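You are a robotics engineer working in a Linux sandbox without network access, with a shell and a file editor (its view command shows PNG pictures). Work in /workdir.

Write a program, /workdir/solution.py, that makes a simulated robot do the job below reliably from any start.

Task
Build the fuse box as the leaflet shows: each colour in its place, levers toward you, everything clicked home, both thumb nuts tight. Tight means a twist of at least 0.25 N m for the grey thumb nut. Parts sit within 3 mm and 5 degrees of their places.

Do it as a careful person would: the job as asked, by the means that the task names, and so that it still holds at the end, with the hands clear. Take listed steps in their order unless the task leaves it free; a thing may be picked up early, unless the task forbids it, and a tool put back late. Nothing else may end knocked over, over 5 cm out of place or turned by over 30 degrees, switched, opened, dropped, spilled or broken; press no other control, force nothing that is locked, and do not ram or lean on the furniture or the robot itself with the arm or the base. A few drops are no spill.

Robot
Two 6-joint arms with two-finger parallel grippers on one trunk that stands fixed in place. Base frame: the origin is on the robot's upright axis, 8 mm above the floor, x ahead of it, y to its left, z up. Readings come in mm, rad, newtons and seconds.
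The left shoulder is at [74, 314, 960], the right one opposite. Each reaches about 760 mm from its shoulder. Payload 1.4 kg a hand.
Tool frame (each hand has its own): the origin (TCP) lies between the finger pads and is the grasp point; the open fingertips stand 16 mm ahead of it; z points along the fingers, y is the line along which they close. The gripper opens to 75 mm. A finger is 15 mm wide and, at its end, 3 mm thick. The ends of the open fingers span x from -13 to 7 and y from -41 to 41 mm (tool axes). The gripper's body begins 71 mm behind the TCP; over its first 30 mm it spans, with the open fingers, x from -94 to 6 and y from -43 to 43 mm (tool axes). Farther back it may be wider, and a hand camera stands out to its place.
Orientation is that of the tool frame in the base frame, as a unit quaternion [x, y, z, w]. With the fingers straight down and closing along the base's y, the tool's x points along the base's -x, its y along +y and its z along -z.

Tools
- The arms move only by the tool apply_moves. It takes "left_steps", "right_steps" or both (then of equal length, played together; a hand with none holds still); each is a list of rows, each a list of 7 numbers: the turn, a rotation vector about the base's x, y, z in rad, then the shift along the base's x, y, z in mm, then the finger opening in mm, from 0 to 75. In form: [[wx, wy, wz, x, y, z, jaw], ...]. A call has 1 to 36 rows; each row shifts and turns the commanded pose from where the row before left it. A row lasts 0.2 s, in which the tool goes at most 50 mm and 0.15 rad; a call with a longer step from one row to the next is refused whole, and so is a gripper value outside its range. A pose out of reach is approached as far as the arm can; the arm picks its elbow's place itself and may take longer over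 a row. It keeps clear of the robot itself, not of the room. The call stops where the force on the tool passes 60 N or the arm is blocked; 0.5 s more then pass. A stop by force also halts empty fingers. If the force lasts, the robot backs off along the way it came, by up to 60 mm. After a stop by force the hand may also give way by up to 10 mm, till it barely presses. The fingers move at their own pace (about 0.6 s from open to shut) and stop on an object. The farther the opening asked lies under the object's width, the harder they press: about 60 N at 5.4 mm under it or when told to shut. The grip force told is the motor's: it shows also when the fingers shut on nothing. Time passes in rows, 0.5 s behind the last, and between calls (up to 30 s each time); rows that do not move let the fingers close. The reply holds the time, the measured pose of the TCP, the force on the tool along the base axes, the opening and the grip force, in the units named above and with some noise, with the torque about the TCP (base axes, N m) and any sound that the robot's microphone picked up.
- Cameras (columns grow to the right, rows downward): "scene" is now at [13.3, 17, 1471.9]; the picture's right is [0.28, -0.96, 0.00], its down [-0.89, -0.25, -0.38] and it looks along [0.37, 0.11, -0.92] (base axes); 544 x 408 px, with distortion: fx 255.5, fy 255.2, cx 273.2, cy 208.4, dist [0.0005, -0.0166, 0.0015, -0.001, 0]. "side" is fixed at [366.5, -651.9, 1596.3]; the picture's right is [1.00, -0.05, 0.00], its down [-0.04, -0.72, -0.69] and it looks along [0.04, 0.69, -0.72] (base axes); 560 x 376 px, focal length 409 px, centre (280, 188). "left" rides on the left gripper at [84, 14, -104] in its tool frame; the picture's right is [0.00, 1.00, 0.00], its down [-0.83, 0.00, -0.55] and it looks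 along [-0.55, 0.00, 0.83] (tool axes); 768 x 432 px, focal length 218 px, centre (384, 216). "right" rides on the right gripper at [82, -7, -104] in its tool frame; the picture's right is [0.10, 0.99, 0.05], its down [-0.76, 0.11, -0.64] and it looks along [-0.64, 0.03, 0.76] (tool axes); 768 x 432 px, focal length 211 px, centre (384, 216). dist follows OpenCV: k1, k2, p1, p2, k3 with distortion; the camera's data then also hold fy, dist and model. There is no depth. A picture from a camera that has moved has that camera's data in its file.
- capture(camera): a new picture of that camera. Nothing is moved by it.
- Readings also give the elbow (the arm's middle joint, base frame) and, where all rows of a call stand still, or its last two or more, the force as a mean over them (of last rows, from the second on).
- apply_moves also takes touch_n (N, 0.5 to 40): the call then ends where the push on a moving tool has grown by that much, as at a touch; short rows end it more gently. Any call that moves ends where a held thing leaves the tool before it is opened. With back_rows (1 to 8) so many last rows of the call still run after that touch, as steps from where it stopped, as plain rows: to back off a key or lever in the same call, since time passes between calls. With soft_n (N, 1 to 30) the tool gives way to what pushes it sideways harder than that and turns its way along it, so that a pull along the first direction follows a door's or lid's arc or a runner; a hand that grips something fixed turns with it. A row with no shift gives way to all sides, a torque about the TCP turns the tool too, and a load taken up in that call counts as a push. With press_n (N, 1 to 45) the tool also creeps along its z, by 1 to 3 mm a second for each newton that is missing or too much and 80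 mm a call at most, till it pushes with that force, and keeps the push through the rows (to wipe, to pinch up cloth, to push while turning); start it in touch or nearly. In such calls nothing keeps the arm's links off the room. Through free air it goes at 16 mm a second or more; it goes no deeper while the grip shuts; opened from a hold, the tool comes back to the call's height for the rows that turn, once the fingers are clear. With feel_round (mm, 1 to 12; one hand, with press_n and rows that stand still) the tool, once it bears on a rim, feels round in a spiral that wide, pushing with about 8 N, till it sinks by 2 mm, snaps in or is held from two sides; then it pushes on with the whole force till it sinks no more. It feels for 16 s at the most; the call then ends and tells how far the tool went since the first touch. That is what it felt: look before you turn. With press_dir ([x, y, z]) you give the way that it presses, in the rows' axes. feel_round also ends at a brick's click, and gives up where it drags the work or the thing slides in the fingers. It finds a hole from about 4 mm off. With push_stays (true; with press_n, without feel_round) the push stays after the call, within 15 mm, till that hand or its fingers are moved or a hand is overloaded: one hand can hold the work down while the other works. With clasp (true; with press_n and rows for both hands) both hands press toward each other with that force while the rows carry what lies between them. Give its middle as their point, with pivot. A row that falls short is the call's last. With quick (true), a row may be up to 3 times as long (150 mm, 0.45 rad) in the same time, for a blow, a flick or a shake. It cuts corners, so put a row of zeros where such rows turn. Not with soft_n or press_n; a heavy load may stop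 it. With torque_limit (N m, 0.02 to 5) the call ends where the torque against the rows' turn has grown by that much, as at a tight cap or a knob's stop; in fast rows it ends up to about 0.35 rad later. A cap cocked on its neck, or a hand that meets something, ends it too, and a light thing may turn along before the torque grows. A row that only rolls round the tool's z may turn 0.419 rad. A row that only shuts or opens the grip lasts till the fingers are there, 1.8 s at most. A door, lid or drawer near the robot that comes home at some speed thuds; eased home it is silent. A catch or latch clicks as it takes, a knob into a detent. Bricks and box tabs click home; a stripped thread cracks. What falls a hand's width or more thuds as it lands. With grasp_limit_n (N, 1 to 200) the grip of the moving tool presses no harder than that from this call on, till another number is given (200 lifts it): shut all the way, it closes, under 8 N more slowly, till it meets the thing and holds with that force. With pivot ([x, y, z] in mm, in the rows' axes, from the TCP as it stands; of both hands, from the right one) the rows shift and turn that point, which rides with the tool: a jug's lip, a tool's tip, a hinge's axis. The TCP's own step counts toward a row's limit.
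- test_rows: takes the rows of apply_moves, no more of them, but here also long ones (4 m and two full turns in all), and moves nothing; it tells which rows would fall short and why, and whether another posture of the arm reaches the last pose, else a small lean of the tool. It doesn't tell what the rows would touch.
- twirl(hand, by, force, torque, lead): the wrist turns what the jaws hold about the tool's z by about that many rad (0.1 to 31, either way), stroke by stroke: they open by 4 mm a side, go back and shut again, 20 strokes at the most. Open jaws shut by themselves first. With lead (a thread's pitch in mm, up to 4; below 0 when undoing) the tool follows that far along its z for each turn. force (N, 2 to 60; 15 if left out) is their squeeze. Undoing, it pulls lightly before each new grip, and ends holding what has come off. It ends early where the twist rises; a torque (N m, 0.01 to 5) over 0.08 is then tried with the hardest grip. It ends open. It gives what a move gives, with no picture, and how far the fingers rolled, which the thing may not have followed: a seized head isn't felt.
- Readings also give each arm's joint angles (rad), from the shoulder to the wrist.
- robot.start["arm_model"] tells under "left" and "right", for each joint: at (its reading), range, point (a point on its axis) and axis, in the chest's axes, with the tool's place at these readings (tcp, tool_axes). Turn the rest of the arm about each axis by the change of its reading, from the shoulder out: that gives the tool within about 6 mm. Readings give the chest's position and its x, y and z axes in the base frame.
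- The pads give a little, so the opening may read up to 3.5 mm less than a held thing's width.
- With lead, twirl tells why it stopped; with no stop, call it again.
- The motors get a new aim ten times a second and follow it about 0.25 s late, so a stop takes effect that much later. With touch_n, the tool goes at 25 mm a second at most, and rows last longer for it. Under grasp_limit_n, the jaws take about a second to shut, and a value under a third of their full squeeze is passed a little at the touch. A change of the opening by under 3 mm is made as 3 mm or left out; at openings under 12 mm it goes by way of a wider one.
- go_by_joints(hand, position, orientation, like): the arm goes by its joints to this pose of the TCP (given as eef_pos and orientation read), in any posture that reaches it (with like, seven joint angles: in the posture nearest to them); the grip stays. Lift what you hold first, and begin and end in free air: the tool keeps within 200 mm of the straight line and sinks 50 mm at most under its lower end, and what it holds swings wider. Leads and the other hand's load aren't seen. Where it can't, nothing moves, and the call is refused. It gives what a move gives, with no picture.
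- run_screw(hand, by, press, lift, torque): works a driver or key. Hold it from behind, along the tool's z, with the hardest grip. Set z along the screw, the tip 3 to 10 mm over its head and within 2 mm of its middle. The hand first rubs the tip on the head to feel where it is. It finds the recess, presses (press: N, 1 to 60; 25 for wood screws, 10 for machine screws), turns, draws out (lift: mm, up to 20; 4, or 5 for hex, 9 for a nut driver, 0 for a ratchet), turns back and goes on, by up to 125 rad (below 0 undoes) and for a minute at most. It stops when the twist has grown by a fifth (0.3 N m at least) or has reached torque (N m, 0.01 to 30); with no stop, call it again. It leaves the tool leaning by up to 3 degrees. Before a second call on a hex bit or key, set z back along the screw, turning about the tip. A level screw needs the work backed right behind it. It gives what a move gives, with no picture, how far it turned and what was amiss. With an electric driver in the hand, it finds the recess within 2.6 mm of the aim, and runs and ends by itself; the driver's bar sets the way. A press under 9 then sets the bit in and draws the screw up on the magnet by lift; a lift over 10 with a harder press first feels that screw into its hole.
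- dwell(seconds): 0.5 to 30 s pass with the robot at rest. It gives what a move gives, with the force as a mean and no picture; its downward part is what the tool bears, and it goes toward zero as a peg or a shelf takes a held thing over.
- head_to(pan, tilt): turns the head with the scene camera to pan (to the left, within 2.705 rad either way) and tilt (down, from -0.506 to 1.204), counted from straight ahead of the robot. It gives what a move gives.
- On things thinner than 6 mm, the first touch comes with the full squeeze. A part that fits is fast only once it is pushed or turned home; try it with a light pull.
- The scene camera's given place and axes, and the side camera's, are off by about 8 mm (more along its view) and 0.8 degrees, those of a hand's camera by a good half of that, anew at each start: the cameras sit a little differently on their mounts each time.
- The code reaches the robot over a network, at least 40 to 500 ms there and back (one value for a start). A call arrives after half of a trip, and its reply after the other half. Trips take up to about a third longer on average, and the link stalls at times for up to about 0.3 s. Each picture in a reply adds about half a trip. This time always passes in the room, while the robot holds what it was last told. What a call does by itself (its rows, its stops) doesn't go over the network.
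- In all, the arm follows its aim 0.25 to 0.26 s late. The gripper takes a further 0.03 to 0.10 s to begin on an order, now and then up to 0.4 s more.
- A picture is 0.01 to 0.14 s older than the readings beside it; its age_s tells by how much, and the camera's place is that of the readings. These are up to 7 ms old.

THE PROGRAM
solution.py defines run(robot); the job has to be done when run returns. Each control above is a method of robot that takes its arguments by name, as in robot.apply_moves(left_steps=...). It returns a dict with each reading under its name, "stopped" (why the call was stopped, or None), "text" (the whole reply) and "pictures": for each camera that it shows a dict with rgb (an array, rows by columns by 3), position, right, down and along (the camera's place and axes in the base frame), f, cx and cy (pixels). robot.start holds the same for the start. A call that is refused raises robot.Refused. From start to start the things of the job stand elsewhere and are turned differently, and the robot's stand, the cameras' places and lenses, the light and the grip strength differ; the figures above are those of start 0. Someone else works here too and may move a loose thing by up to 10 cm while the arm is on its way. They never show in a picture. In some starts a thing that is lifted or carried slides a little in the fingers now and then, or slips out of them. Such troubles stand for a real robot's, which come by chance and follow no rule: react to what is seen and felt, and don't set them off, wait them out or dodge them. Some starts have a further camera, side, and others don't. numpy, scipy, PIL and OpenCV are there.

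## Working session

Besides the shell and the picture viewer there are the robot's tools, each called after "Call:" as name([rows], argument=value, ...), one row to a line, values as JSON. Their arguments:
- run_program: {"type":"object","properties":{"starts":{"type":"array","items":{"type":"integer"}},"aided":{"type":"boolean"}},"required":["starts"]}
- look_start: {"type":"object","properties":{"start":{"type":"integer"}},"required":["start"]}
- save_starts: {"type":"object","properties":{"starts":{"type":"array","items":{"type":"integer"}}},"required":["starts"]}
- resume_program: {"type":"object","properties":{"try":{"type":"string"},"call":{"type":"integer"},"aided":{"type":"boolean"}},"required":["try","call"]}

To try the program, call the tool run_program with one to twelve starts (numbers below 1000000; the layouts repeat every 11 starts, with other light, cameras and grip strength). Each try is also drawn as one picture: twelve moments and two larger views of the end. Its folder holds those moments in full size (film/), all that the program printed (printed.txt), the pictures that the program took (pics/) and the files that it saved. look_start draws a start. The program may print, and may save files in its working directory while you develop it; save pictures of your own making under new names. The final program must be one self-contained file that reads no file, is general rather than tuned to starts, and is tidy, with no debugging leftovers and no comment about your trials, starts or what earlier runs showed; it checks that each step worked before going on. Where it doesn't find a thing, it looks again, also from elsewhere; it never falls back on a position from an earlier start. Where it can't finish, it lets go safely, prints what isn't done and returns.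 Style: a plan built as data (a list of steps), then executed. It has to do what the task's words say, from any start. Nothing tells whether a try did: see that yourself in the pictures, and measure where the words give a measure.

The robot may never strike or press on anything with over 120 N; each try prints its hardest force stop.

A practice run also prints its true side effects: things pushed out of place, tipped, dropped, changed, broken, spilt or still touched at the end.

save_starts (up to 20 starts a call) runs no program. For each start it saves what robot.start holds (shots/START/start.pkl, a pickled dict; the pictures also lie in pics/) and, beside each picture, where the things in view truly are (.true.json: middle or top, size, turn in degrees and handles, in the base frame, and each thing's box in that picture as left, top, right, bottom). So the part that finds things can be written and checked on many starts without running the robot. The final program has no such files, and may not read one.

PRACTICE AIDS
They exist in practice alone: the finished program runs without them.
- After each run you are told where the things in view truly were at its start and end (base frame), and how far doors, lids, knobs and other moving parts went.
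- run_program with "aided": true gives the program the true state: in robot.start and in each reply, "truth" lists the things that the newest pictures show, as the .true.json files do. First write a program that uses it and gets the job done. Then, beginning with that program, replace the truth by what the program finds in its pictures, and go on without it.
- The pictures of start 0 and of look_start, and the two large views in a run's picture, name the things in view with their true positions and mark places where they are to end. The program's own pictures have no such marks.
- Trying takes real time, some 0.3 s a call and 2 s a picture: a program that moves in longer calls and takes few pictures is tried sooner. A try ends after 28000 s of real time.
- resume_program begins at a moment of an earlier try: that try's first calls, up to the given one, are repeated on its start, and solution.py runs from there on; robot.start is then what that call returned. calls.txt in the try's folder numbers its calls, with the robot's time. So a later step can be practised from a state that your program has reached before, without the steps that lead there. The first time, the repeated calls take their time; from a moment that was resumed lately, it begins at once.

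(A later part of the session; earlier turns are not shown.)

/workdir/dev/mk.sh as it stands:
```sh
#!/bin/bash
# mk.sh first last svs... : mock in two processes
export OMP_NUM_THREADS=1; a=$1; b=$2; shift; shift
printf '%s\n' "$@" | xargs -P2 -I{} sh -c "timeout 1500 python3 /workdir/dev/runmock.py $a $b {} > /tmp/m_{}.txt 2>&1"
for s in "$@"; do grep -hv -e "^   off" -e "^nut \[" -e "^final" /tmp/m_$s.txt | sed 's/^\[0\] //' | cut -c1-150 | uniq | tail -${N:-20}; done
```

```bash
cd /workdir && cat src/h_plan.py
```

```text
# --------------------------------------------------------------------------------------------
# Free space, grasps and routes
# --------------------------------------------------------------------------------------------

MARGINS = ((1, 0), (2, 0), (4, 0), (7, 2), (8, 8), (16, 16))       # aside and up
BARE, SLIM, FAIR, SAFE, CLEAR, WIDE = range(6)


def skin(solids, spacing):
    """Points all over the faces of some solids."""
    points = []
    for low, high, _ in solids:
        sides = [(low[i - 1], low[i], high[i], high[i - 1]) for i in range(len(low))]
        for a, b, c, d in sides + [ring[::len(ring) // 4] for ring in (low, high)]:
            u, v = (np.linspace(0, 1, int(np.linalg.norm(ends, axis=1).max() / spacing) + 2)
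                    for ends in ([b - a, c - d], [d - a, c - b]))
            u, v = u[:, None, None], v[:, None]
            points.append(((a + u * (b - a)) * (1 - v) + (d + u * (c - d)) * v).reshape(-1, 3))
    return np.unique(np.vstack(points).round(1), axis=0).astype(np.float32)


@cache
def hand_points():
    """Groups of points on a shut hand: where, how they move with the opening, and which margins they want."""
    body = [block((-94, 6), 43, (-101, -71), 'hand'), block((68, 97), 24, (-122, -88), 'hand'),
            drum(-44, 0, 29, (-130, -101), 'hand', 8), drum(-44, 0, 42, (-205, -130), 'hand', 8)]
    groups = [(skin(fingers_model(0, [0]), 3), 0.5, (BARE, SLIM, FAIR)),
              (skin(fingers_model(0, [1]), 5), 0.5, (BARE, SLIM, FAIR)),
              (skin(fingers_model(0, [2, 3]), 10), 0.5, (FAIR, CLEAR, CLEAR)),
              (skin(body, 16), 0, (SAFE, CLEAR, WIDE))]
    return [(points.T, np.sign(points[:, 1]) * np.float32(rate), margins) for points, rate, margins in groups]


WRIST_MOTOR = skin([drum(0, 0, 41, (0, 82), 'hand', 8)], 20)


def motor_poses(side, poses):
    """For tool poses: those of the wrist's motor, which stands out away from the arm's root."""
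    axes, poses = linkage(side, joints(side, poses)[0])[2], poses @ shift(WRIST)
    poses[:, :3, :3] = np.stack([axes[:, 3], np.cross(axes[:, 3], axes[:, 4]), -axes[:, 4]], -1)
    return poses


class Relief:
    """The heights of some items over a grid of 1 mm, grown by each of the margins."""

    def __init__(self, items, frame):
        self.into = inv(frame)
        corners = np.vstack([apply(self.into @ T, shape.corners) for shape, T in items])
        self.into = shift(*(20 - np.floor(corners.min(0)[:2])), 0) @ self.into
        heights = np.full((np.ptp(corners, axis=0)[:2] + 42).astype(int), -1e4, np.float32)
        for shape, T in items:
            corners, planes = apply(self.into @ T, shape.corners), shape.planes @ inv(self.into @ T)
            for s in range(len(shape.solids)):
                self._raise(heights, corners[slice(*shape.first_corner[s:s + 2])],
                            planes[slice(*shape.first_face[s:s + 2])])
        self.grown = [cv2.dilate(heights, np.ones((2 * aside + 1,) * 2, np.uint8)) + up for aside, up in MARGINS]

    @staticmethod
    def _raise(heights, corners, planes):
        (x0, y0, _), (x1, y1, _) = corners.min(0).astype(int), corners.max(0).astype(int) + 2
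        x, y = np.ogrid[x0:x1, y0:y1]
        outline = cv2.convexHull(corners[:, :2].astype(np.float32))[:, 0]
        top = np.full((x1 - x0, y1 - y0), corners[:, 2].max(), np.float32)
        for a, b, c, d in planes[planes[:, 2] > 0.2]:
            np.minimum(top, -a / c * x - (b * y + d) / c, out=top)
        for (ax, ay), (bx, by) in zip(outline, np.roll(outline, -1, 0)):
            top[(bx - ax) * (y - ay) < (by - ay) * (x - ax)] = -1e4
        np.maximum(heights[x0:x1, y0:y1], top, out=heights[x0:x1, y0:y1])

    def _over(self, points, margins):
        """For each margin, the heights over it of points given by pose, axis and point."""
        rows, columns = self.grown[0].shape
        x, y = (np.clip(points[:, k] + 0.5, 0, top - 1).astype(np.int32) for k, top in enumerate((rows, columns)))
        cell = x * columns + y
        return [points[:, 2] - self.grown[m].take(cell) for m in margins]

    def over(self, poses, points, margin):
        M = self.into @ poses
        return self._over(M[:, :3, :3] @ points.T + M[:, :3, 3:], [margin])[0]

    def cost(self, poses, openings, least=BARE):
        """How tight it is for a hand at each pose: zero if it is well clear, infinite if it would touch."""
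        M, openings = (self.into @ poses)[:, :3].astype(np.float32), np.broadcast_to(np.float32(openings), len(poses))
        cost = np.zeros(len(poses))
        for points, rate, margins in hand_points():
            left = np.flatnonzero(np.isfinite(cost))
            places = M[left, :, :3] @ points + M[left, :, 3:] + (M[left, :, 1] * openings[left, None])[..., None] * rate
            touch, tight, near = (h.min(1) for h in self._over(places, [max(m, least) for m in margins]))
            cost[left] += np.where(touch < 0, np.inf, 1.5 * (tight < 0) + 0.7 * (near < 0))
        for side in SIDES:
            left = np.flatnonzero(np.isfinite(cost))
            cost[left[self.over(motor_poses(side, poses[left]), WRIST_MOTOR, max(SAFE, least)).min(1) < 0]] = np.inf
        return cost


TIP = 14.8
PAD = np.array([[-5.9, TIP], [5.8, TIP], [7.6, 1.8], [-17.5, 1.8]])     # its outline in the tool's x and z
PAD_MIDDLE = np.array([-1.5, 0, 8.5])


class Grasps:
    """The ways to hold a kind of part: tool poses in its frame, with widths, openings and costs."""

    def __init__(self, kind, scale):
        self.shape = Shape(kind.solids, scale)
        found = [grasp for patch in kind.patches for grasp in self._on_patch(patch, scale, kind.slants)]
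        self.poses, self.widths, self.skews, self.costs = map(np.array, zip(*found))
        self.openings = np.maximum(self.widths + 9, 15)
        self.points = self.poses[:, :3] @ [*PAD_MIDDLE, 1]
        self.costs += kind.heft * np.linalg.norm(self.points - self.shape.middle, axis=1)

    @staticmethod
    def _on_patch(patch, scale, slants):
        ranges = np.array([span(patch.x), span(patch.y), span(patch.z)]) * scale
        axis = 'xyz'.index(patch.axis)
        plane, width = [(axis + 1) % 3, (axis + 2) % 3], np.ptp(ranges[axis])
        pad = np.mgrid[-17:8, -0.5:TIP:1].reshape(2, -1).T
        pad = pad[(pad[:, 0] > 0.9 * pad[:, 1] - 19.1) & (pad[:, 0] < 7.9 - 0.14 * pad[:, 1])]
        sizes = np.ptp(ranges[plane], axis=1)
        enough = min(70, 0.25 * sizes.prod(), 5 * sizes.min())
        for angle, sign in itertools.product(np.arange(slants) * 2 * np.pi / slants, (-1, 1)):
            y, z = sign * np.eye(3)[axis], [np.cos(angle), np.sin(angle)] @ np.eye(3)[plane]
            R = np.c_[np.cross(y, z), y, z]
            choices = []
            for k in plane:
                size, ahead = np.ptp(ranges[k]), np.sign(z[k])
                count = 1 if size < 36 else 3 if size < 90 else 7
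                spots = ranges[k].mean() + (np.arange(count) - count // 2) * (size - 16) / max(count - 1, 1)
                choices.append(list(spots - R[k] @ PAD_MIDDLE))
                if size < 36 and abs(z[k]) > 0.2:
                    lead = (ahead * PAD @ R[k, ::2]).max()
                    depths = [size - 0.7, size - 2.5] if size < 15 else [7, 9, 11, 15] + [24] * int(abs(z[k]) < 0.8)
                    choices[-1] += [ranges[k].mean() + ahead * (depth - size / 2 - lead) for depth in depths]
            for place in itertools.product(*choices):
                on = pad @ R[plane][:, ::2].T + place
                on = on[((on > ranges[plane, 0]) & (on < ranges[plane, 1])).all(1)]
                if len(on) >= enough:
                    G = pose(R, ranges.mean(1))
                    G[plane, 3] = place
                    yield G, width, patch.skews, patch.cost + patch.fussy * np.sin(2 * angle) ** 2 + 150 / len(on)

    @cache
    def _open(self, up):
        R = pose(Rotation.align_vectors([UP], [up])[0].as_matrix())
        return np.isfinite(Relief([(self.shape, R)], np.eye(4)).cost(R @ self.poses, self.openings))

    def askew(self, T, degrees):
        """Tool poses and openings for a part at T, swung about a line through the pads where that is allowed."""
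        tools, pads = T @ self.poses, apply(T, self.points)
        for axis, direction in zip('xy', T[:3].T):
            some = self.skews == axis
            tools[some, :3, :3] = spin(direction * degrees * DEG) @ tools[some, :3, :3]
        tools[:, :3, 3] = pads - tools[:, :3, :3] @ PAD_MIDDLE
        return tools, self.openings + (self.skews == 'y') * 14 * abs(np.tan(degrees * DEG))

    def open_at(self, T):
        """Which grasps can be reached from above, as far as the part itself goes, when it has this pose."""
        k = np.argmax(abs(T[2, :3]))
        return self._open(tuple(np.eye(3)[k] * np.sign(T[2, k]))) & (self.poses[:, :3, 2] @ T[2, :3] < -0.2)


@cache
def grasps_of(kind, scale):
    return Grasps(KINDS[kind], scale)


def note_slide(part):
    """Tells whether a part sits in the fingers otherwise than planned, and if so, plans with it as it sits."""
    distance, angle = apart(inv(part.rel) @ shift(PAD_MIDDLE), part.hold @ shift(PAD_MIDDLE))
    if slid := distance > 4 or angle > 7:
        part.hold = inv(part.rel)
    return slid


def flat_pose(world, part):
    """A part's pose, set exactly on the ground, if it is seen to lie there on its broadest face."""
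    T, size = part.pose, part.shape.high - part.shape.low
    normal = T[:3, size.argmin()] * np.sign(T[2, size.argmin()])
    centre = np.r_[part.centre[:2], world.ground(part.centre)[0] + size.min() / 2]
    flat = pose(spin(np.cross(normal, UP)) @ T[:3, :3], centre) @ shift(-part.shape.middle)
    return flat if normal[2] > 0.98 and abs(apply(flat - T, part.shape.corners)[:, 2]).max() < 5 else None


def raised(T, height):
    return shift(0, 0, height) @ T


def reach_cost(hand, poses):
    q, margin = hand.reach(poses)
    return np.where((margin > 3) & (np.sin(q[..., 4]) > 0.3), 10 / np.maximum(margin, 3), np.inf)


BALLS = np.array([[-2, 0, 5, 16], [-10, 0, -20, 23], [-20, 0, -50, 33], [-38, 0, -86, 69], [-42, 0, -160, 66],
                  [80, 0, -105, 28]], float)     # centres and radii of balls that hold a hand


def hand_balls(poses):
    return [(poses[:, :3] @ [x, y, z, 1], radius) for x, y, z, radius in BALLS]


def arm_balls(side, poses):
    points = linkage(side, joints(side, poses)[0])[1]
    return hand_balls(poses) + [(points[:, 2] + k / 5 * (points[:, 3] - points[:, 2]), radius)
                                for k, radius in enumerate((75, 55, 50, 58, 78, 82))]


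def least_gap(first, second):
    """The least distance between two sets of balls, for each pair of their poses."""
    return np.min([cdist(a, b) - r - s for a, r in first for b, s in second], axis=0)


@dataclass
class Leg:
    """One action on a part's way: 'drag', 'pick', 'lay', 'pass' or 'fit'."""
    action: str
    pose: np.ndarray = None     # of the part; for 'fit' it is counted from the part's place
    hand: Hand = None           # the hand that takes it
    grasp: int = None
    skew: float = 0.0
    tool: np.ndarray = None     # the tool's pose on it, and the way by which it is dragged
    way: np.ndarray = None
    cost: float = 0.0
    then: 'Leg' = None          # what follows if the part comes to sit in the fingers as meant


class Route:
    """Finds the next leg for a part toward a goal, or with none, into a hand.

    A hold is a hand and a grasp; costs are arrays over all holds."""
    LAY, PASS = 6.0, 14.0

    def __init__(self, world, part, goal=None, shunned=(), without=()):
        self.world, self.part, self.goal, self.kind = world, part, goal, KINDS[part.kind]
        self.grasps, self.hands = grasps_of(part.kind, world.scale), list(world.hands.values())
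        self.relief, self.poses = world.relief([part, *without]), self.grasps.poses.copy()
        self.taking = self.grasps.costs + np.zeros((2, 1))
        for hand, grasp in shunned:
            self.taking[self.hands.index(hand)] += 4 * np.exp(-self.unlike(self.poses[grasp]) / 15)
        self.held, self.flat = None, flat_pose(world, part)
        if part.parent in self.hands:
            self.held = self.hands.index(part.parent), part.grasp
            note_slide(part)
            self.poses[part.grasp] = part.hold

    def unlike(self, G):
        return np.linalg.norm((self.poses - G)[:, :3] * [30, 30, 30, 1], axis=(1, 2))

    def at(self, T, relief, skew=None):
        """The cost of each hold when the part has this pose."""
        cost, some = np.full((2, len(self.poses)), np.inf), self.grasps.open_at(T)
        tools, openings = T @ self.poses, self.grasps.openings
        if skew is not None:
            tools, openings = self.grasps.askew(T, skew)
            tools, some = off_ground(self.world, tools, openings), some & ((self.grasps.skews != '') | (skew == 0))
        if self.held:
            own = tools[self.held[1]]
            some[self.held[1]] = own[2, 2] < -0.1 and abs(own[2, 1]) < 0.45
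        some = np.flatnonzero(some)
        for i, hand in enumerate(self.hands):
            cost[i, some] = np.maximum(reach_cost(hand, tools[some]), reach_cost(hand, raised(tools[some], 35)))
        if relief:
            some = np.flatnonzero(np.isfinite(cost).any(0))
            cost[:, some] += np.maximum(relief.cost(tools[some], openings[some]), relief.cost(tools[some], self.grasps.widths[some]))
        return cost + 1.5 * (1 + tools[:, 2, 2])

    def pick_ups(self, place, skews=(0, -6, 6, -13, 13, -20, 20, -27, 27, -34, 34)):
        """The ways to take the part from a place: its pose (or a twin), a skew, and the costs."""
        rates = np.where(self.grasps.skews == 'y', 0.025, 0.01)
        return [(place @ twin, skew, self.at(place @ twin, self.relief, skew) + self.taking + rates * skew ** 2)
                for twin in self.kind.twins for skew in (skews if any(self.grasps.skews) else [0])]

    def hindered_by(self, item):
        """Whether the part could hardly be taken from where it lies if this item stood about, too."""
        relief = self.world.relief([self.part], [item])
        return min((self.at(self.part.pose @ twin, relief, 0) + self.taking).min() for twin in self.kind.twins) > 6

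    def slides(self):
        """The ways in which the part can slide over level ground, each in two stretches; short ones first."""
        shape, axes = self.part.shape, self.world.board.pose[:3, :2].T
        foot = apply(self.flat, skin([block(*zip(shape.low + 4, shape.high - 4), 'hand')], 8)) * [1, 1, 0]
        under = -self.relief.over(np.eye(4)[None], foot, BARE)[0]
        foot[:, 2] = np.percentile(under, 45, method='nearest')
        foot = foot[under < foot[:, 2] + 0.6]       # it may slide along what it lies against
        grid = np.moveaxis(np.mgrid[-70:71, -20:21], 0, -1) * 10
        poses = np.array([shift(step @ axes) for step in grid.reshape(-1, 2)])
        close, wide = (self.relief.over(poses, foot, margin).reshape(*grid.shape[:2], -1) for margin in (BARE, WIDE))
        overhang = (close > 2.5).mean(2)
        narrow = (close.min(2) > -0.6) & (overhang <= 1.1 * overhang[70, 20])
        roomy = narrow & (wide.min(2) > -16.6)

        def reached(free, axis):
            blocks = np.cumsum(~free, axis)
            return free & (blocks == blocks.take([free.shape[axis] // 2], axis))

        ways = []
        for first, second in ((0, 1), (1, 0)):
            ends = reached(narrow, first).take([narrow.shape[second] // 2], second) & (reached(roomy, second) | (grid[..., second] == 0))
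            ways += [(end[first] * axes[first], end[second] * axes[second]) for end in grid[ends] if end[first] and not (end % 20).any()]
        return sorted(ways, key=lambda way: np.linalg.norm(way, axis=1).sum())

    def drag(self, limit):
        """A leg that slides the part toward a place where it is taken at a cost under the limit."""
        best = None
        for way in self.slides():
            cost = self.kind.drag + np.linalg.norm(way, axis=1).sum() / 60
            if cost + self.taking.min() > limit:
                break
            cost += min(costs.min() for *_, costs in self.pick_ups(shift(sum(way)) @ self.flat, (0, -20, 20)))
            leg = cost < limit and self.fingertip_leg(way[0])
            if leg:
                best, limit, leg.cost = leg, cost, cost + self.LAY
        return best

    def fingertip_leg(self, way):
        """The leg in which a fingertip on the part's bulkiest solid draws it farthest along a straight way."""
        shape, T, legs = self.part.shape, self.flat, []
        centre, half = (a[np.argmax(shape.boxes[1].prod(1))] for a in shape.boxes)
        length, ahead = min(np.linalg.norm(way), 200), unit(way)
        points = np.unique(centre + np.outer(np.linspace(-1, 1, 9), np.maximum(half - max(half.min(), 7), 0) * (half == half.max())), axis=0)
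        points = apply(T, points) - 0.15 * (shape.high - shape.low).min() * ahead     # so that it does not tip over
        points = points[self.world.ground(points)[0] == self.world.ground(points)[0].max()]
        points[:, 2] -= Relief([(shape, T)], np.eye(4)).over(np.eye(4)[None], points, FAIR)[0]
        levers = points - apply(T, centre)
        swerves = abs(levers @ np.cross(UP, ahead)) / 12 + np.maximum(-levers @ ahead, 0) / 50
        for hand in self.hands:
            tools = np.vstack([on_tiptoe(facing(hand.side, point + ahead * length / 3) @ LEANS, point) for point in points])
            costs = np.repeat(swerves, len(LEANS))
            for distance in np.arange(0, length + 1, 10):
                poses = shift(ahead * distance) @ tools
                cost = np.maximum(reach_cost(hand, poses), reach_cost(hand, raised(poses, -12))) + 3 * (1 + tools[:, 2, 2])
                cost[np.isfinite(cost)] += self.relief.cost(poses[np.isfinite(cost)], 0, SLIM)
                tools, costs = tools[np.isfinite(cost)], np.maximum(cost, costs)[np.isfinite(cost)]
                tools, costs = tools[np.argsort(costs)[:600]], np.sort(costs)[:600]
                if distance and len(costs):
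                    legs.append(Leg('drag', T, hand, tool=tools[0], way=ahead * distance, cost=costs[0] + 8 * length / distance))
        return min(legs, key=lambda leg: leg.cost, default=None)

    def free_places(self, rest):
        """Poses on free level ground for the part, lying in this way."""
        shape, board = self.part.shape, self.world.board.pose
        spots = np.mgrid[250:520:20, -460:461:20, 0:1].reshape(3, -1).T.astype(float)
        spots[:, 2] = self.world.ground(spots)[0]
        poses = np.array([shift(spot) for spot in spots])
        ring = skin([drum(0, 0, min(shape.radius, 60) + 45, (30, 31), 'hand', 8)], 25)
        crowded = 90 * (self.relief.over(poses, ring, WIDE).min(1) < 0)
        foot = skin([block(*abs(apply(rest, shape.corners)[:, :2]).max(0), (0, 0), 'hand')], 12)
        for heading in range(0, 360, 30):
            poses[:, :3, :3] = (board @ turn('z', heading))[:3, :3]
            level = self.relief.over(poses, foot, CLEAR).min(1) > -9
            borne = self.relief.over(poses, foot * 0.9, BARE).max(1) < 1
            for anchor in ([350, 0], [360, 220], [360, -220]):
                cost = np.where(level & borne, np.linalg.norm(spots[:, :2] - anchor, axis=1) + crowded, np.inf)
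                if np.isfinite(cost.min()):
                    yield poses[np.argmin(cost)] @ rest

    def resting(self, turned):
        """The pose of the part, so turned, on level ground at the origin."""
        T = pose(turned[:3, :3]) @ shift(-self.part.shape.middle)
        return raised(T, -apply(T, self.part.shape.corners)[:, 2].min())

    def lay_bys(self):
        """Poses in which the part could be laid to be taken anew, with rough costs."""
        floor = Relief([(Shape([block(270, 270, (-9, 0), 'wood')]), np.eye(4))], np.eye(4))
        for rest in map(self.resting, self.kind.lays or self.kind.rests):
            low = floor.cost(rest @ self.poses, self.grasps.openings)
            yield from ((T, self.at(T, None) + low) for T in self.free_places(rest))

    def put_down(self):
        """A leg that lays a held part on free ground, as low as it can be brought, however it then falls."""
        hand, found = self.part.parent, []
        for pitch in range(-60, 46, 15):
            rest = self.resting(turn('y', 180 - pitch) @ self.part.rel)
            rest = raised(rest, max(2 - apply(rest @ inv(self.part.rel), hand.fingers.shape.corners)[:, 2].min(), 0))
            poses = np.array(list(self.free_places(rest))).reshape(-1, 4, 4)
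            tools = poses @ inv(self.part.rel)
            costs = reach_cost(hand, tools) + self.relief.cost(tools, hand.width + 9) + apply(rest, self.part.shape.middle)[2] / 3
            costs += 0.4 * (abs(poses[:, 1, 3]) < 100)      # the middle is where parts change hands
            found += [Leg('lay', T, cost=cost) for T, cost in zip(poses, costs)]
        return min(found, key=lambda leg: leg.cost)

    def passes(self, givers, value):
        """For the holds in `givers`: the cost onward if the other hand takes the part in the air, and how."""
        air = np.tile(shift(420, 0, self.world.board.pose[2, 3] + 190), (500, 1, 1))
        air[:, :3, :3] = Rotation.random(len(air), random_state=0).as_matrix()
        air = air @ shift(-self.part.shape.middle)
        cost, legs = np.full(value.shape, np.inf), {}
        for i, j in ((0, 1), (1, 0)):
            onward = value[j] + self.taking[j]
            gives, takes = np.flatnonzero(givers[i]), np.argsort(onward)[:min(300, np.isfinite(onward).sum())]
            if not len(gives) or not len(takes):
                continue
            ease = []
            for hand, some in ((self.hands[i], gives), (self.hands[j], takes)):
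                tools = air[:, None] @ self.poses[some]
                inward = -np.sign(ROOT[hand.side][1]) * tools[..., 1, 2]
                easy = (tools[..., 2, 2] < -0.15) & (inward > 0.1) & (tools[..., 0, :] @ [*WRIST - 60 * UP, 1] > 240)
                for back in (0, 60):
                    easy[easy] = reach_cost(hand, tools[easy] @ shift(0, 0, -back)) < 0.4
                ease.append(easy)
            common = ease[0].T.astype(np.float32) @ ease[1]
            room = least_gap(hand_balls(self.poses[gives]), hand_balls(self.poses[takes]))
            total = np.where((common > 0) & (room > 3), onward[takes] + 15 / np.maximum(room, 3) + 2 / (common + 1), np.inf)
            for a, b in enumerate(total.argmin(1)):
                cost[i, gives[a]] = total[a, b] + self.PASS
                legs[i, gives[a]] = Leg('pass', air[np.argmax(ease[0][:, a] & ease[1][:, b])], self.hands[j], takes[b])
        return cost, legs

    def next_leg(self):
        pick_ups = [] if self.held else self.pick_ups(self.part.pose if self.flat is None else self.flat)
        start = np.min([cost for *_, cost in pick_ups] + [self.taking + np.inf], axis=0)
        if self.held:
            start[self.held] = 0
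        elif self.flat is not None and start.min() > self.taking.min() + self.kind.drag + 2 and (leg := self.drag(start.min())):
            return leg
        value, leg_for = min(self.stages(start), key=lambda stage: (start + stage[0]).min())
        hold = np.unravel_index(np.argmin(start + value), start.shape)
        if not np.isfinite((start + value)[hold]):
            return None
        if self.held:
            leg = leg_for(hold)
        else:
            T, skew, _ = min(pick_ups, key=lambda way: way[2][hold])
            leg = Leg('pick', T, self.hands[hold[0]], hold[1], skew, then=leg_for(hold))
        leg.cost = (start + value)[hold]
        return leg

    def stages(self, start):
        """The costs onward with ever more changes of hold, each with a function that tells the first leg."""
        if self.goal is None:
            return [(0, lambda hold: None)]
        off_middle = np.linalg.norm((self.grasps.points - self.part.shape.middle)[:, :2], axis=1)
        ends = np.array([self.at(self.goal @ twin, self.relief) for twin in self.kind.twins])
        ends += 0.03 * (off_middle - off_middle.min()) + 2 * (1 + self.poses[:, 2, 2])
        value = ends.min(0)
        stages = [(value, lambda hold: Leg('fit', self.kind.twins[ends[:, hold[0], hold[1]].argmin()]))]
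        if (start + value).min() > start.min() + value.min() + self.LAY or not np.isfinite((start + value).min()):
            stages += self.detours(start, value)
        return stages

    def detours(self, start, direct):
        """The stages in which the part is laid down and taken anew, or passed from hand to hand."""
        poses, costs = map(np.array, zip(*self.lay_bys()))
        checked, stages = set(), []

        def lay(value):
            while True:
                onward = (costs + value + self.taking).min((1, 2)) + self.LAY
                total = costs + onward[:, None, None]
                best = np.argmin((total + start).min((1, 2)))
                if best in checked:
                    stages.append((total.min(0), lambda hold: Leg('lay', poses[total[:, hold[0], hold[1]].argmin()])))
                    return np.minimum(value, total.min(0))
                checked.add(best)
                costs[best] = self.at(poses[best], self.relief)

        once = lay(direct)
        value = lay(once)
        if (start + value).min() > start.min() + direct.min() + self.PASS + self.LAY:
            givers = np.isfinite(start) | np.isfinite(costs).any(0) & (self.taking < self.taking.min() + 5)
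            cost, legs = self.passes(givers & (once > direct.min() + self.PASS), once)
            stages.append((cost, lambda hold: legs[hold]))
            lay(lay(np.minimum(value, cost)))
        return stages


def first_move(world, part, loose, goal=None, shunned=()):
    """The cost of bringing a part, and what to move first, by which leg: it may pay to clear loose neighbours away."""
    def plan(without):
        leg = Route(world, part, goal, shunned, without).next_leg()
        return leg.cost if leg else np.inf, part, leg

    own, loose = plan([]), [other for other in loose if other is not part]
    near = [other for other in loose if np.linalg.norm(other.centre - part.centre) + other.shape.radius < 150 + 2.5 * part.shape.radius]
    if not near or own[0] < 2 * Route.LAY or (free := plan(near)[0]) + Route.LAY + 3 >= own[0]:
        return own
    for other in sorted(near, key=lambda other: -other.shape.radius):
        if plan([each for each in near if each is not other])[0] < free + 2:
            near.remove(other)
    ways = [first_move(world, other, loose) for other in near]
    if not ways or (total := free + sum(Route.LAY + way[0] for way in ways)) >= own[0]:
        return own
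    return total, *min(ways, key=lambda way: way[0])[1:]


def facing(side, point):
    """The tool at a point, fingers down, camera toward the arm's root."""
    x, y, _ = np.asarray(point) - ROOT[side]
    return shift(point) @ turn('z', np.arctan2(y, x) / DEG) @ turn('y', 180)


LEANS = np.array([turn('x', side) @ turn('y', -pitch) @ turn('z', roll) for side in (0, -12, 12, -24, 24)
                  for pitch in range(0, 65, 4) for roll in range(-105, 106, 15)])      # of a tool that faces a point


def lowest_tip(tools):
    """The point (tool frame) with which the shut fingertips would touch level ground."""
    return np.clip(-8 * tools[..., 2, :3], -1, 1) * [5.8, 2.4, 0] + TIP * UP


def on_tiptoe(tools, point):
    """The tool poses, shifted so that their shut fingertips touch a point."""
    tools = tools.copy()
    tools[:, :3, 3] = point - np.einsum('nij,nj->ni', tools[:, :3, :3], lowest_tip(tools))
    return tools


def off_ground(world, tools, openings):
    """The tool poses, raised a little where the fingertips would scrape."""
    tools, cant = tools.copy(), abs(tools[:, 2, 1])
    tips = tools[:, 2, 3] + (tools[:, 2, :3:2] @ PAD.T).min(1) - cant * (openings / 2 + 3.4)
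    tools[:, 2, 3] += np.clip(world.ground(tools[:, :3] @ [0, 0, TIP, 1])[0] + 0.2 - tips, 0, 1.5 + 12 * cant)
    return tools
```

```bash
cd /workdir && cat src/c2_kinds.py; sed -n 300,330p src/j_work.py; (./q "pmap(detect,['26_34','26_38','26_42'])" 2>&1 | cut -c1-200 | tail -90)
```

```text
@dataclass
class Patch:
    """A box on a part whose two sides along `axis` can be pinched."""
    axis: str
    x: object
    y: object
    z: object
    cost: float = 0.0
    skews: str = ''         # an axis about which the fingers may be askew at first, as the part will follow
    fussy: float = 0.0      # the cost of coming at it diagonally


@dataclass
class Kind:
    solids: list
    count: int = 1
    paints: tuple = ()      # the colours that it is sought by
    rests: tuple = ()       # the ways in which it can lie, upright first
    twins: tuple = ()       # the turns that leave it as it was
    patches: tuple = ()
    heft: float = 0.01      # cost for each mm that it is held off its middle
    lays: tuple = ()        # the ways in which it is safely laid down, if not all of them
    drag: float = 3.0       # the cost of sliding it, which is high if it tips easily
    slants: int = 24        # from how many directions a patch may be approached
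    core: float = None      # the height of the middle of its bulk, if thin parts stand out from that

    @cached_property
    def look_alikes(self):
        """The turns about its middle that change it, but leave it in about the same space."""
        shape, found = Shape(self.solids), [np.eye(4)]
        size, middle = shape.high - shape.low, shift(shape.middle if self.core is None else self.core * UP)
        for R in Rotation.create_group('O').as_matrix():
            known = any(np.allclose((T @ twin)[:3, :3], R, atol=1e-6) for T in found for twin in self.twins)
            if not known and abs(abs(R @ size) - size).max() < 14:
                found.append(middle @ pose(R) @ inv(middle))
        return found[1:]

    def unlikeliness(self, T):
        """Log odds against a pose: things seldom lie on their heads."""
        return 0.5 * (max((T @ twin)[2, 2] for twin in self.twins) < -0.7)


UPRIGHT = (np.eye(4),)
HALF_TURN = UPRIGHT + (turn('z', 180),)
ROLLED = UPRIGHT + (turn('x', 90), turn('x', 180))


def device_kind(solids, count, paint, half, slants=24):
    patches = [Patch('y', half, 21.6, (42.6, 64)), Patch('x', half, 21.6, (40, 64), 0.5),
               Patch('x', half, 43.5, (5, 42.6), 1)]
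    patches += [Patch('z', half, (k * 21.6, k * 43.5), (0, 42.6), 1) for k in (-1, 1)]
    return Kind(solids, count, (paint,), UPRIGHT + (turn('y', 90), turn('y', -90)), UPRIGHT, patches, 0.02, (), 12, slants)


def busbar_kind(colour):
    teeth = np.arange(-4, 5) * PITCH
    patches = [Patch('y', 78.1, 2.8, (0, 11), 0, 'x')]
    patches += [Patch('z', (x - 6, x + 6), 2.8, (-7.7, 11), 1, 'y', 8) for x in teeth[[0, 1, 7, 8]]]
    return Kind(busbar_model(colour), 1, (colour,), ROLLED, HALF_TURN, patches, lays=(turn('x', 90), turn('x', -90)), core=5.5)


KINDS = {
    'board': Kind(board_model()),
    'base': Kind(base_model()),
    'cover': Kind(cover_model(), 1, ('white',), UPRIGHT, UPRIGHT,
                  [Patch('x', (k * 108.8, k * 119.4), (-37.4, 13.3), (42.9, 57)) for k in (-1, 1)], 0.03),
    'strip': Kind(strip_model(), 1, ('red', 'yellow'), ROLLED[:2] + (turn('x', -90),), UPRIGHT,
                  [Patch('y', 95.7, 7.7, (0, 9.8)), Patch('y', 95.7, 7.7, (3, 9.8)), Patch('z', 95.7, 7.7, (0, 9.8))]),
    **{colour: device_kind(breaker_model(colour, top), ROW.count(colour), colour, 8.35)
       for colour, top in dict(blue=69.6, red=70.6, yellow=68.6, green=67.6, orange=66.7).items()},
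    'blue busbar': busbar_kind('blue'),
    'brown busbar': busbar_kind('brown'),
    'earth bar': Kind(earth_model(), 1, ('fir',), ROLLED, HALF_TURN,
                      [Patch('y', 53, 5.5, (0, 10.7)), Patch('z', 48.4, 5.5, (0, 15))]),
    'grommet': Kind(grommet_model(), 2, ('black',), ROLLED[:2],
                    HALF_TURN + tuple(shift(0, 0, 16.2) @ turn(axis, 180) for axis in 'xy'),
                    [Patch(axis, 17.2, 5.6, (0, 16.2), cost) for axis, cost in dict(y=0, x=1.5, z=1).items()], drag=12),
    'switch': device_kind(switch_model(), 1, 'white', 17, 48),
    'nut': Kind(nut_model(), 2, ('slate',), ROLLED + (turn('x', 50),), tuple(turn('z', a) for a in range(0, 360, 15)),
                [Patch('y', 5, 13, (6.3, 17))], 0.1, ROLLED[:2], 20, 90, 11.6),
}
    def watch(self, hand, part):
        """Brings the other hand's camera to see a held part from the side.  Lists that hand if it gets there."""
        watcher, top = self.other(hand), apply(part.pose, part.shape.high * UP)
        side = unit(np.cross(UP, hand.camera.pose[:3, 3] - hand.pose[:3, 3]))
        try:
            self.go_before(watcher, top, 190, toward=side * np.sign(side @ (ROOT[watcher.side] - top)) + UP)
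        except Setback:
            return []
        return [watcher]

    def lower(self, hand, level):
        """Goes down in short steps till the tool is at a level, or touches something."""
        for _ in range(12):
            if hand.force[2] < TOUCH and hand.pose[2, 3] > level + 0.7:
                self.step(hand, max(level - hand.pose[2, 3], -4) * UP, 2, rest=2)

    def rub(self, hand, part):
        """Circles and twists a part that bears lightly on a rim, so that it finds its way in."""
        start, centre = self.aimed_pose(hand), shift(part.centre)
        sizes, angles = np.sin(np.linspace(0, np.pi, 24)), np.arange(24) * 50 * DEG
        moves = [shift(2.8 * size * np.cos(a), 2.8 * size * np.sin(a), 0) @ turn('z', 1.2 * size * np.sin(0.6 * a))
                 for size, a in zip(sizes, angles)]
        self.play(hand, [self.aim_for(hand, centre @ move @ inv(centre) @ start) for move in moves], rest=2)
        self.jog(0.5)

    def touch(self, hands, thing, points, avoided=None):
        """Sets a hand's shut fingertips on one of some points of a thing, clear of the other hand's `avoided` poses."""
        world, relief, ways = self.world, self.world.relief(), []
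        for hand, point in itertools.product(hands, points):
            poses = facing(hand.side, apply(thing.pose, point)) @ LEANS @ shift(0, 0, -TIP)
            cost = reach_cost(hand, poses) + relief.cost(raised(poses, 5), 0) + 8 * (1 + poses[:, 2, 2]) + abs(poses[:, 2, 1])
26_38 50s [('blue busbar', 'd12 tilt89/180'), ('grommet', 'd17 tilt23/25')] ['red 0.14/0.24', 'blue busbar -0.17/0.19', 'brown busbar -0.28/0.37']
26_34 62s [('brown busbar', 'd25 tilt91/90')] ['blue 0.09/0.26', 'blue 0.09/0.25', 'yellow 0.04/0.27', 'brown busbar -1.28/0.04']
26_42 65s [('blue busbar', 'MISSING')] ['strip 0.22/0.21', 'red 0.10/0.27', 'brown busbar 0.04/0.30', 'earth bar 0.08/0.19']
```

```bash
cd /workdir && (N=200 dev/mk.sh 0 19 26_36 26_38 > /tmp/m1.txt 2>&1 &) ; cat src/i_move.py
```

```text
# --------------------------------------------------------------------------------------------
# Moving and looking
# --------------------------------------------------------------------------------------------

TOUCH = 5.5     # N; an upward force over this is more than the joints' friction
DETOURS = [(0, 0), (60, 0), (0, 60), (60, 60), (120, 0), (0, 120), (120, 60)]   # toward the arm's root, away from the other hand


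class Setback(Exception):
    """An action did not work out; the step looks again and tries anew."""


def between(A, B, mm, degrees=6.0):
    """Poses on the straight way from A to B, at most so far apart."""
    distance, angle = apart(A, B)
    count = int(max(distance / mm, angle / degrees)) + 1
    return [nudge(A, gap(A, B) * (k + 1) / count) for k in range(count)]


def swing(side, a, b, mm=42.0, degrees=7.8):
    """Poses on the way from one set of joint angles to another, at most so far apart."""
    poses = linkage(side, np.linspace(a, b, 21))[0]
    distance, angle = np.max([apart(A, B) for A, B in zip(poses, poses[1:])], axis=0) * 20
    return list(linkage(side, np.linspace(a, b, int(max(distance / mm, angle / degrees)) + 2)[1:])[0])


class Crew:
    """The robot's two hands at work in the world."""

    def __init__(self, robot):
        self.robot, self.world = robot, World(robot.start)
        self.hands = list(self.world.hands.values())
        self.snaps = 0

    def other(self, hand):
        return self.hands[hand is self.hands[0]]

    def play(self, hand, aims, rest=1, slack=14, **options):
        """Leads the hand through these aims, which are poses as the arm reads them."""
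        aims = [hand.aim, *aims]
        aims += aims[-1:] * rest
        rows = [[*np.roll(gap(A, B), 3).tolist(), float(hand.jaw)] for A, B in zip(aims, aims[1:])]
        for first in range(0, len(rows), 36):
            hand.aim = aims[min(first + 36, len(rows))]
            self.send(hand, rows[first:first + 36], **options)
            if apart(hand.reached, hand.aim)[0] > slack + 2.5 * abs(hand.force[2]):
                self.send(hand, [[0] * 6 + rows[-1][6:]] * 3)
                hand.aim = hand.reached
                raise Setback(f'the {hand.side} arm fell short')
        if np.linalg.norm(hand.force) < TOUCH:      # the robot's own sum of all rows drifts
            hand.aim = nudge(hand.aim, 0.15 * gap(hand.aim, hand.reached))

    def send(self, hand, rows, **options):
        reply = self.robot.apply_moves(**{hand.side + '_steps': rows}, **options)
        self.snaps += any(word in reply['text'].partition('heard')[2] for word in ('snap', 'click'))
        for each in self.hands:
            each.read(reply)
            if reply['stopped']:
                each.aim = each.reached
        if reply['stopped']:
            raise Setback(reply['stopped'].partition(';')[0])

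    def open(self, hand, width, **options):
        hand.jaw = min(width, 75.0)
        try:
            self.play(hand, [], rest=2, **options)
        except Setback:     # the jolt of the fingers can end a call
            self.play(hand, [], rest=2, **options)

    def aim_for(self, hand, T):
        """The aim that brings the tool truly to a pose, or as near to it as the arm reaches."""
        for _ in range(60):
            q, margin = hand.reach(T)
            if margin > 1:
                return linkage(hand.side, q)[0]
            if (q > LOWEST + 0.01).all() and (q < HIGHEST - 0.01).all():
                T = shift(-3 * unit((apply(T, WRIST) - ROOT[hand.side]) * [1, 1, 0])) @ T
            else:
                q = np.clip(q, LOWEST + 0.03, HIGHEST - 0.03)
                T = nudge(T, gap(T, hand.arm.place(q) @ hand.rel) * [0, 0, 0, 0.3, 0.3, 0.3])
        raise Setback('a pose is out of reach')

    def aimed_pose(self, hand):
        """Where the tool would truly be if it were at its aim."""
        return hand.arm.place(joints(hand.side, hand.aim)[0]) @ hand.rel

    def straight(self, hand, A, B, pace):
        aims = [self.aim_for(hand, T) for T in [A] + between(A, B, pace)]
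        return [T for a, b in zip(aims, aims[1:]) for T in between(a, b, 40)]

    def line(self, hand, T, pace=20.0, **options):
        return self.play(hand, self.straight(hand, self.aimed_pose(hand), T, pace), **options)

    def step(self, hand, vector, pace=20.0, **options):
        return self.line(hand, shift(vector) @ self.aimed_pose(hand), pace, **options)

    def settle(self, hand, T, tolerance, points=None, tries=8):
        """Corrects the aim till the points (tool frame) are where this pose has them.  Returns their miss."""
        points = np.array([[0, -15, TIP], [0, 15, TIP]]) if points is None else points
        lags = []
        for attempt in range(tries + 1):
            miss = np.linalg.norm((apply(T, points) - apply(hand.pose, points)) * [1, 1, 0.5], axis=1).max()
            lags.append(np.linalg.norm(gap(hand.pose, self.aimed_pose(hand))[:2]))
            held_up = hand.force[2] > TOUCH or lags[-1] > lags[0] + 3.5
            if miss < tolerance * (1 + 0.05 * attempt) or attempt == tries or held_up:
                return miss
            self.line(hand, nudge(self.aimed_pose(hand), gap(hand.pose, T) * (0.9 if miss > 2 else 0.65)))

    def room_between(self, hand, poses, sunk=0.0):
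        """For each pose of a hand, about its distance from the other arm, even if that sinks so far.

        The robot keeps its arms apart as it reads them, so that counts as well as where they truly are."""
        other = self.other(hand)
        true = [poses, np.array([other.pose, raised(other.pose, -sunk)])]
        read = [linkage(each.side, each.reach(T)[0])[0] for each, T in zip((hand, other), true)]
        return np.min([least_gap(arm_balls(hand.side, A), arm_balls(other.side, B)) for A, B in (true, read)], axis=(0, 2))

    def free(self, hand, poses, relief):
        """Whether the hand, with what it holds, is well clear of everything at each pose."""
        poses, part = np.array(poses), self.world.held_by(hand)
        widths = [hand.width] if part else np.linspace(0, max(hand.jaw, hand.width), 3)
        clear = np.isfinite(sum(relief.cost(poses, width, CLEAR) for width in widths))
        if part:
            clear &= relief.over(poses @ part.rel, skin(part.shape.solids, 12), CLEAR).min(1) > 0
        return clear

    def clear_above(self, hand, T, relief):
        """The lowest pose over T at which the hand is well clear."""
        poses = [raised(T, height) for height in range(0, 200, 4)]
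        return poses[np.argmax(np.r_[self.free(hand, poses, relief)[:-1], True])]

    def way_to(self, hand, T, relief, sunk=0.0):
        """Aims that take the hand to a pose that is well clear, over what is in the way and round the other arm."""
        start = self.aimed_pose(hand)
        lifted = self.clear_above(hand, start, relief)
        rooms = self.room_between(hand, np.array([lifted, T]), sunk)
        enough = min(rooms[0] - 3, max(rooms[1] - 3, -5), 14 + sunk / 2)

        def detour(end, room, inward, aside, level):
            wrist = apply(end, WRIST)
            ways = unit(np.array([ROOT[hand.side] - wrist, wrist - apply(self.other(hand).pose, WRIST)]) * [1, 1, 0])
            return shift([inward, aside] @ ways * (room < 200) + max(level - end[2, 3], 0) * UP) @ end

        for sideways, extra in itertools.product(DETOURS, (-np.inf, 0, 25, 50, 80, 120, 170)):
            with suppress(Setback):
                level = max(lifted[2, 3], T[2, 3]) + extra
                A, B = (detour(end, room, *sideways, level) for end, room in zip((lifted, T), rooms))
                up = self.straight(hand, start, lifted, 25) + self.straight(hand, lifted, A, 25)
                a, b = (joints(hand.side, aim)[0] for aim in (up[-1], self.aim_for(hand, B)))
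                way = swing(hand.side, a + hand.arm.bends(a), b + hand.arm.bends(b), 10, 4)
                way = np.array(between(lifted, A, 10) + way + between(B, T, 10)[:-1])
                if self.room_between(hand, way, sunk).min() > enough:
                    free = self.free(hand, raised(way, 2), relief)
                    if free[min(np.argmax(free), 4):].all():
                        return up + swing(hand.side, a, b) + self.straight(hand, B, T, 25)

    def travel(self, hand, T, relief):
        aims = self.way_to(hand, T, relief)
        if not aims:
            raise Setback(f'there is no free way for the {hand.side} hand')
        self.play(hand, aims)

    def park(self, hand):
        T = facing(hand.side, [240, 520 * np.sign(ROOT[hand.side][1]), 970])
        if apart(hand.aim, T)[0] > 60:
            self.travel(hand, T, self.world.relief())

    def photo(self, hand):
        view = View(self.robot.capture(camera=hand.side)['pictures'][hand.side])
        view.develop(hand.gain, hand.palette)
        return view

    def look(self, hand, *things):
        """Takes a picture and corrects the estimates by it.  The things named may have slid."""
        view = self.photo(hand)
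        self.world.enter(hand, view)
        self.world.take_bearings(hand, view)
        for thing in things:
            self.world.catch_up(view, thing)
        self.world.observe(hand, view)
        return view

    def search_for(self, part, view):
        view.own = [item for item in view.own if item[0] is not part.shape]
        return Search([view], self.world, [part])

    def examine(self, hand, part):
        """Looks at a part from near by, to make sure of where and which way round it is."""
        view = self.look(hand, part)
        search = self.search_for(part, view)
        if part.shown >= 25:
            if not isinstance(part.parent, Hand) and (part.support < 0.12 or search.has_moved(part)):
                self.world.lose(part)
                raise Setback(f'the {part.kind} is not where it was')
            if not self.make_out(search, part):
                raise Setback(f'the {part.kind} is another way round')
        return view

    def make_out(self, search, part):
        """Adds what the views tell about which way round a part is.  Tells whether the estimate stands."""
        poses, odds = search.rivals(part)
        part.doubts = np.maximum(part.doubts + odds, -1)
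        if part.doubts.max() < 0.02:
            return True
        self.world.put(part, poses[part.doubts.argmax()], part.parent, spread(1.0, 40 / part.shape.radius))
        part.doubts = np.array([-min(part.doubts.max(), 0.15)])
        return False

    def vantage(self, hand, target, distance, relief, toward=UP, unlike=()):
        """A tool pose whose camera sees the target from about this distance and direction, and its cost."""
        turns = np.array([turn('x', side) @ turn('y', -pitch) @ turn('z', roll) for side in (-50, -25, 0, 25, 50)
                          for pitch in range(-15, 61, 15) for roll in range(-105, 106, 30)])
        rays = unit(np.array([[0, -0.3, 1], [-0.5, -0.25, 1], [0.5, -0.25, 1]]))
        factors = np.repeat([1, 1.25, 1.55, 1.9], len(rays))
        aims = apply(hand.camera.rel, np.tile(rays, (4, 1)) * distance * factors[:, None])
        poses = (facing(hand.side, target) @ turns[:, None] @ np.array([shift(-aim) for aim in aims])).reshape(-1, 4, 4)
        sight = (poses @ hand.camera.rel)[:, :3, 3] - target
        cost = 3 * np.tile(factors, len(turns)) - 4 * unit(sight) @ unit(toward) + reach_cost(hand, poses) * 2
        cost += 0.15 * abs(hand.reach(poses)[0] - hand.arm.q).max(1)
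        for view in unlike:
            cost += 2.5 * np.exp(-(np.linalg.norm(unit(sight) - unit(view.pose[:3, 3] - target), axis=1) / 0.5) ** 2)
        some = np.argsort(cost)[:min(600, np.isfinite(cost).sum())]
        line = target + unit(sight[some])[:, None] * np.arange(25, 150, 8)[:, None]
        cost[some] += 4 * (relief.over(np.eye(4)[None], line.reshape(-1, 3), BARE).reshape(len(some), -1).min(1) < 0)
        for centre, radius in zip(apply(self.other(hand).pose, BALLS[2:, :3]), BALLS[2:, 3]):
            cost[some] += 2 * (np.linalg.norm(line - centre, axis=2).min(1) < 0.8 * radius)
        return poses[some], cost[some]

    def look_at(self, hand, target, distance, blind=False, **wishes):
        """Brings the camera before a target.  `blind`: keeps over the height that any part may have."""
        self.go_before(hand, target, distance, blind, **wishes)
        return self.look(hand)

    def go_before(self, hand, target, distance, blind=False, **wishes):
        world = self.world
        poses, cost = self.vantage(hand, target, distance, world.relief(), **wishes)
        extra = [(Shape([block(600, 330, (0, blind), 'unknown')]), world.board.pose)] if blind else []
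        extra += [(part.shape, part.pose) for part in [world.held_by(self.other(hand))] if part]
        relief = world.relief(extra=extra)
        if not world.held_by(hand):
            hand.jaw = 15.0
        room = self.room_between(hand, poses, 25)
        cost += relief.cost(poses, 15, WIDE) + np.where(room > 32, 40 / np.maximum(room, 32), np.inf)
        for k in np.argsort(cost)[:min(40, np.isfinite(cost).sum()):8]:
            aims = self.way_to(hand, poses[k], relief, 25)
            if aims:
                return self.play(hand, aims)
        raise Setback('there is no place to look from')

    def find_kit(self):
        """Finds the box roughly with the head's camera."""
        world = self.world
        for pan in (None, 0, -0.4, 0.4):
            if pan is not None:
                self.robot.head_to(pan=pan, tilt=1.1)
            view = View(self.robot.capture(camera='scene')['pictures']['scene'])
            likeness, T = find_base(view, world.kit_shapes(), shift(480, 0, 748) @ turn('z', -90), 360, range(-40, 41, 4))
            if likeness > 0.45:
                world.put(world.board, T, None, spread(0, 0))
                world.put(world.base, T, world.board, spread(0, 0))
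                return world.doubt()
        raise Setback('the box is not in sight')

    def tour(self, hand):
        """The spots that a hand looks at in a survey, with distances and directions."""
        k = -np.sign(ROOT[hand.side][1])
        spots = [(0, 0, 330, 0.3, -0.6), (0, 0, 280, 0.9, 0), (0, 0, 280, -0.3, -0.6), (70, 190, 250, 0, 0),
                 (230, 130, 260, -0.3, -0.1), (380, 130, 260, 0.5, -0.2), (400, -30, 260, 0.4, -0.2),
                 (300, -40, 250, 0, -0.7), (200, -70, 250, -0.2, 0)]
        board = self.world.board.pose
        return [(apply(board, [k * x, y, 10]), distance, board[:3, :3] @ [k * a, b, 1]) for x, y, distance, a, b in spots]

    def survey(self):
        """Learns the arms' errors, the kit's size and colours, and where the parts lie."""
        world, taken = self.world, []
        for hand in self.hands:
            home = facing(hand.side, [240, 520 * np.sign(ROOT[hand.side][1]), 970])
            self.play(hand, swing(hand.side, joints(hand.side, hand.aim)[0], joints(hand.side, home)[0]))
        self.find_kit()
        for hand in self.hands:
            for number, (target, distance, toward) in enumerate(self.tour(hand)):
                self.go_before(hand, target, distance, 95 if number else 130, toward=toward)
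                view = self.photo(hand)
                world.enter(hand, view)
                if number == 0 or number < 3 and not world.base.seen:
                    world.assume(hand, world.base, find_base(view, world.kit_shapes(), world.base.pose, 90, range(-9, 10, 3))[1])
                world.observe(hand, view)
                taken.append((hand, hand.width, view))
            self.park(hand)
            hand.gain, hand.palette = learn_colours([view for each, _, view in taken if each is hand], world.items())
        world.doubt()
        for hand, width, view in taken:
            parked = hand.arm.q
            view.develop(hand.gain, hand.palette)
            hand.open_to(width)
            world.enter(hand, view)
            world.observe(hand, view)
            hand.arm.read(parked)
        world.fix_scale()
        search = Search([view for *_, view in taken], world)
        search.explain(world.items()[:-1])
        T, support = search.settle(Shape(leaflet_model(208, 'white')), world.scenery()[-1][1], (12, 12, 8, 5, 3))
        if support > 0.15:
            world.leaflet_rel = inv(world.board.pose) @ T
        self.spot(search, world.parts)

    def spot(self, search, parts):
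        """Finds these parts in the search's views.  Devices that lie on their side are told apart last."""
        world = self.world
        for lying in (False, True):
            for part in parts:
                kind = KINDS[part.kind]
                if part.rel is not None:
                    continue
                search.explain(world.items())
                rests = kind.rests[:1] if part.kind in ROW and not lying else kind.rests
                T = search.find(part, rests, kind.paints + ('white',) * (lying and part.kind in ROW), 0.35 if lying else 0.45)
                if T is not None:
                    world.put(part, T, world.board, spread(1.0, 40 / part.shape.radius))
                    part.doubts = np.array([kind.unlikeliness(T) - kind.unlikeliness(T @ A) for A in kind.look_alikes])
                    self.make_out(search, part)
```

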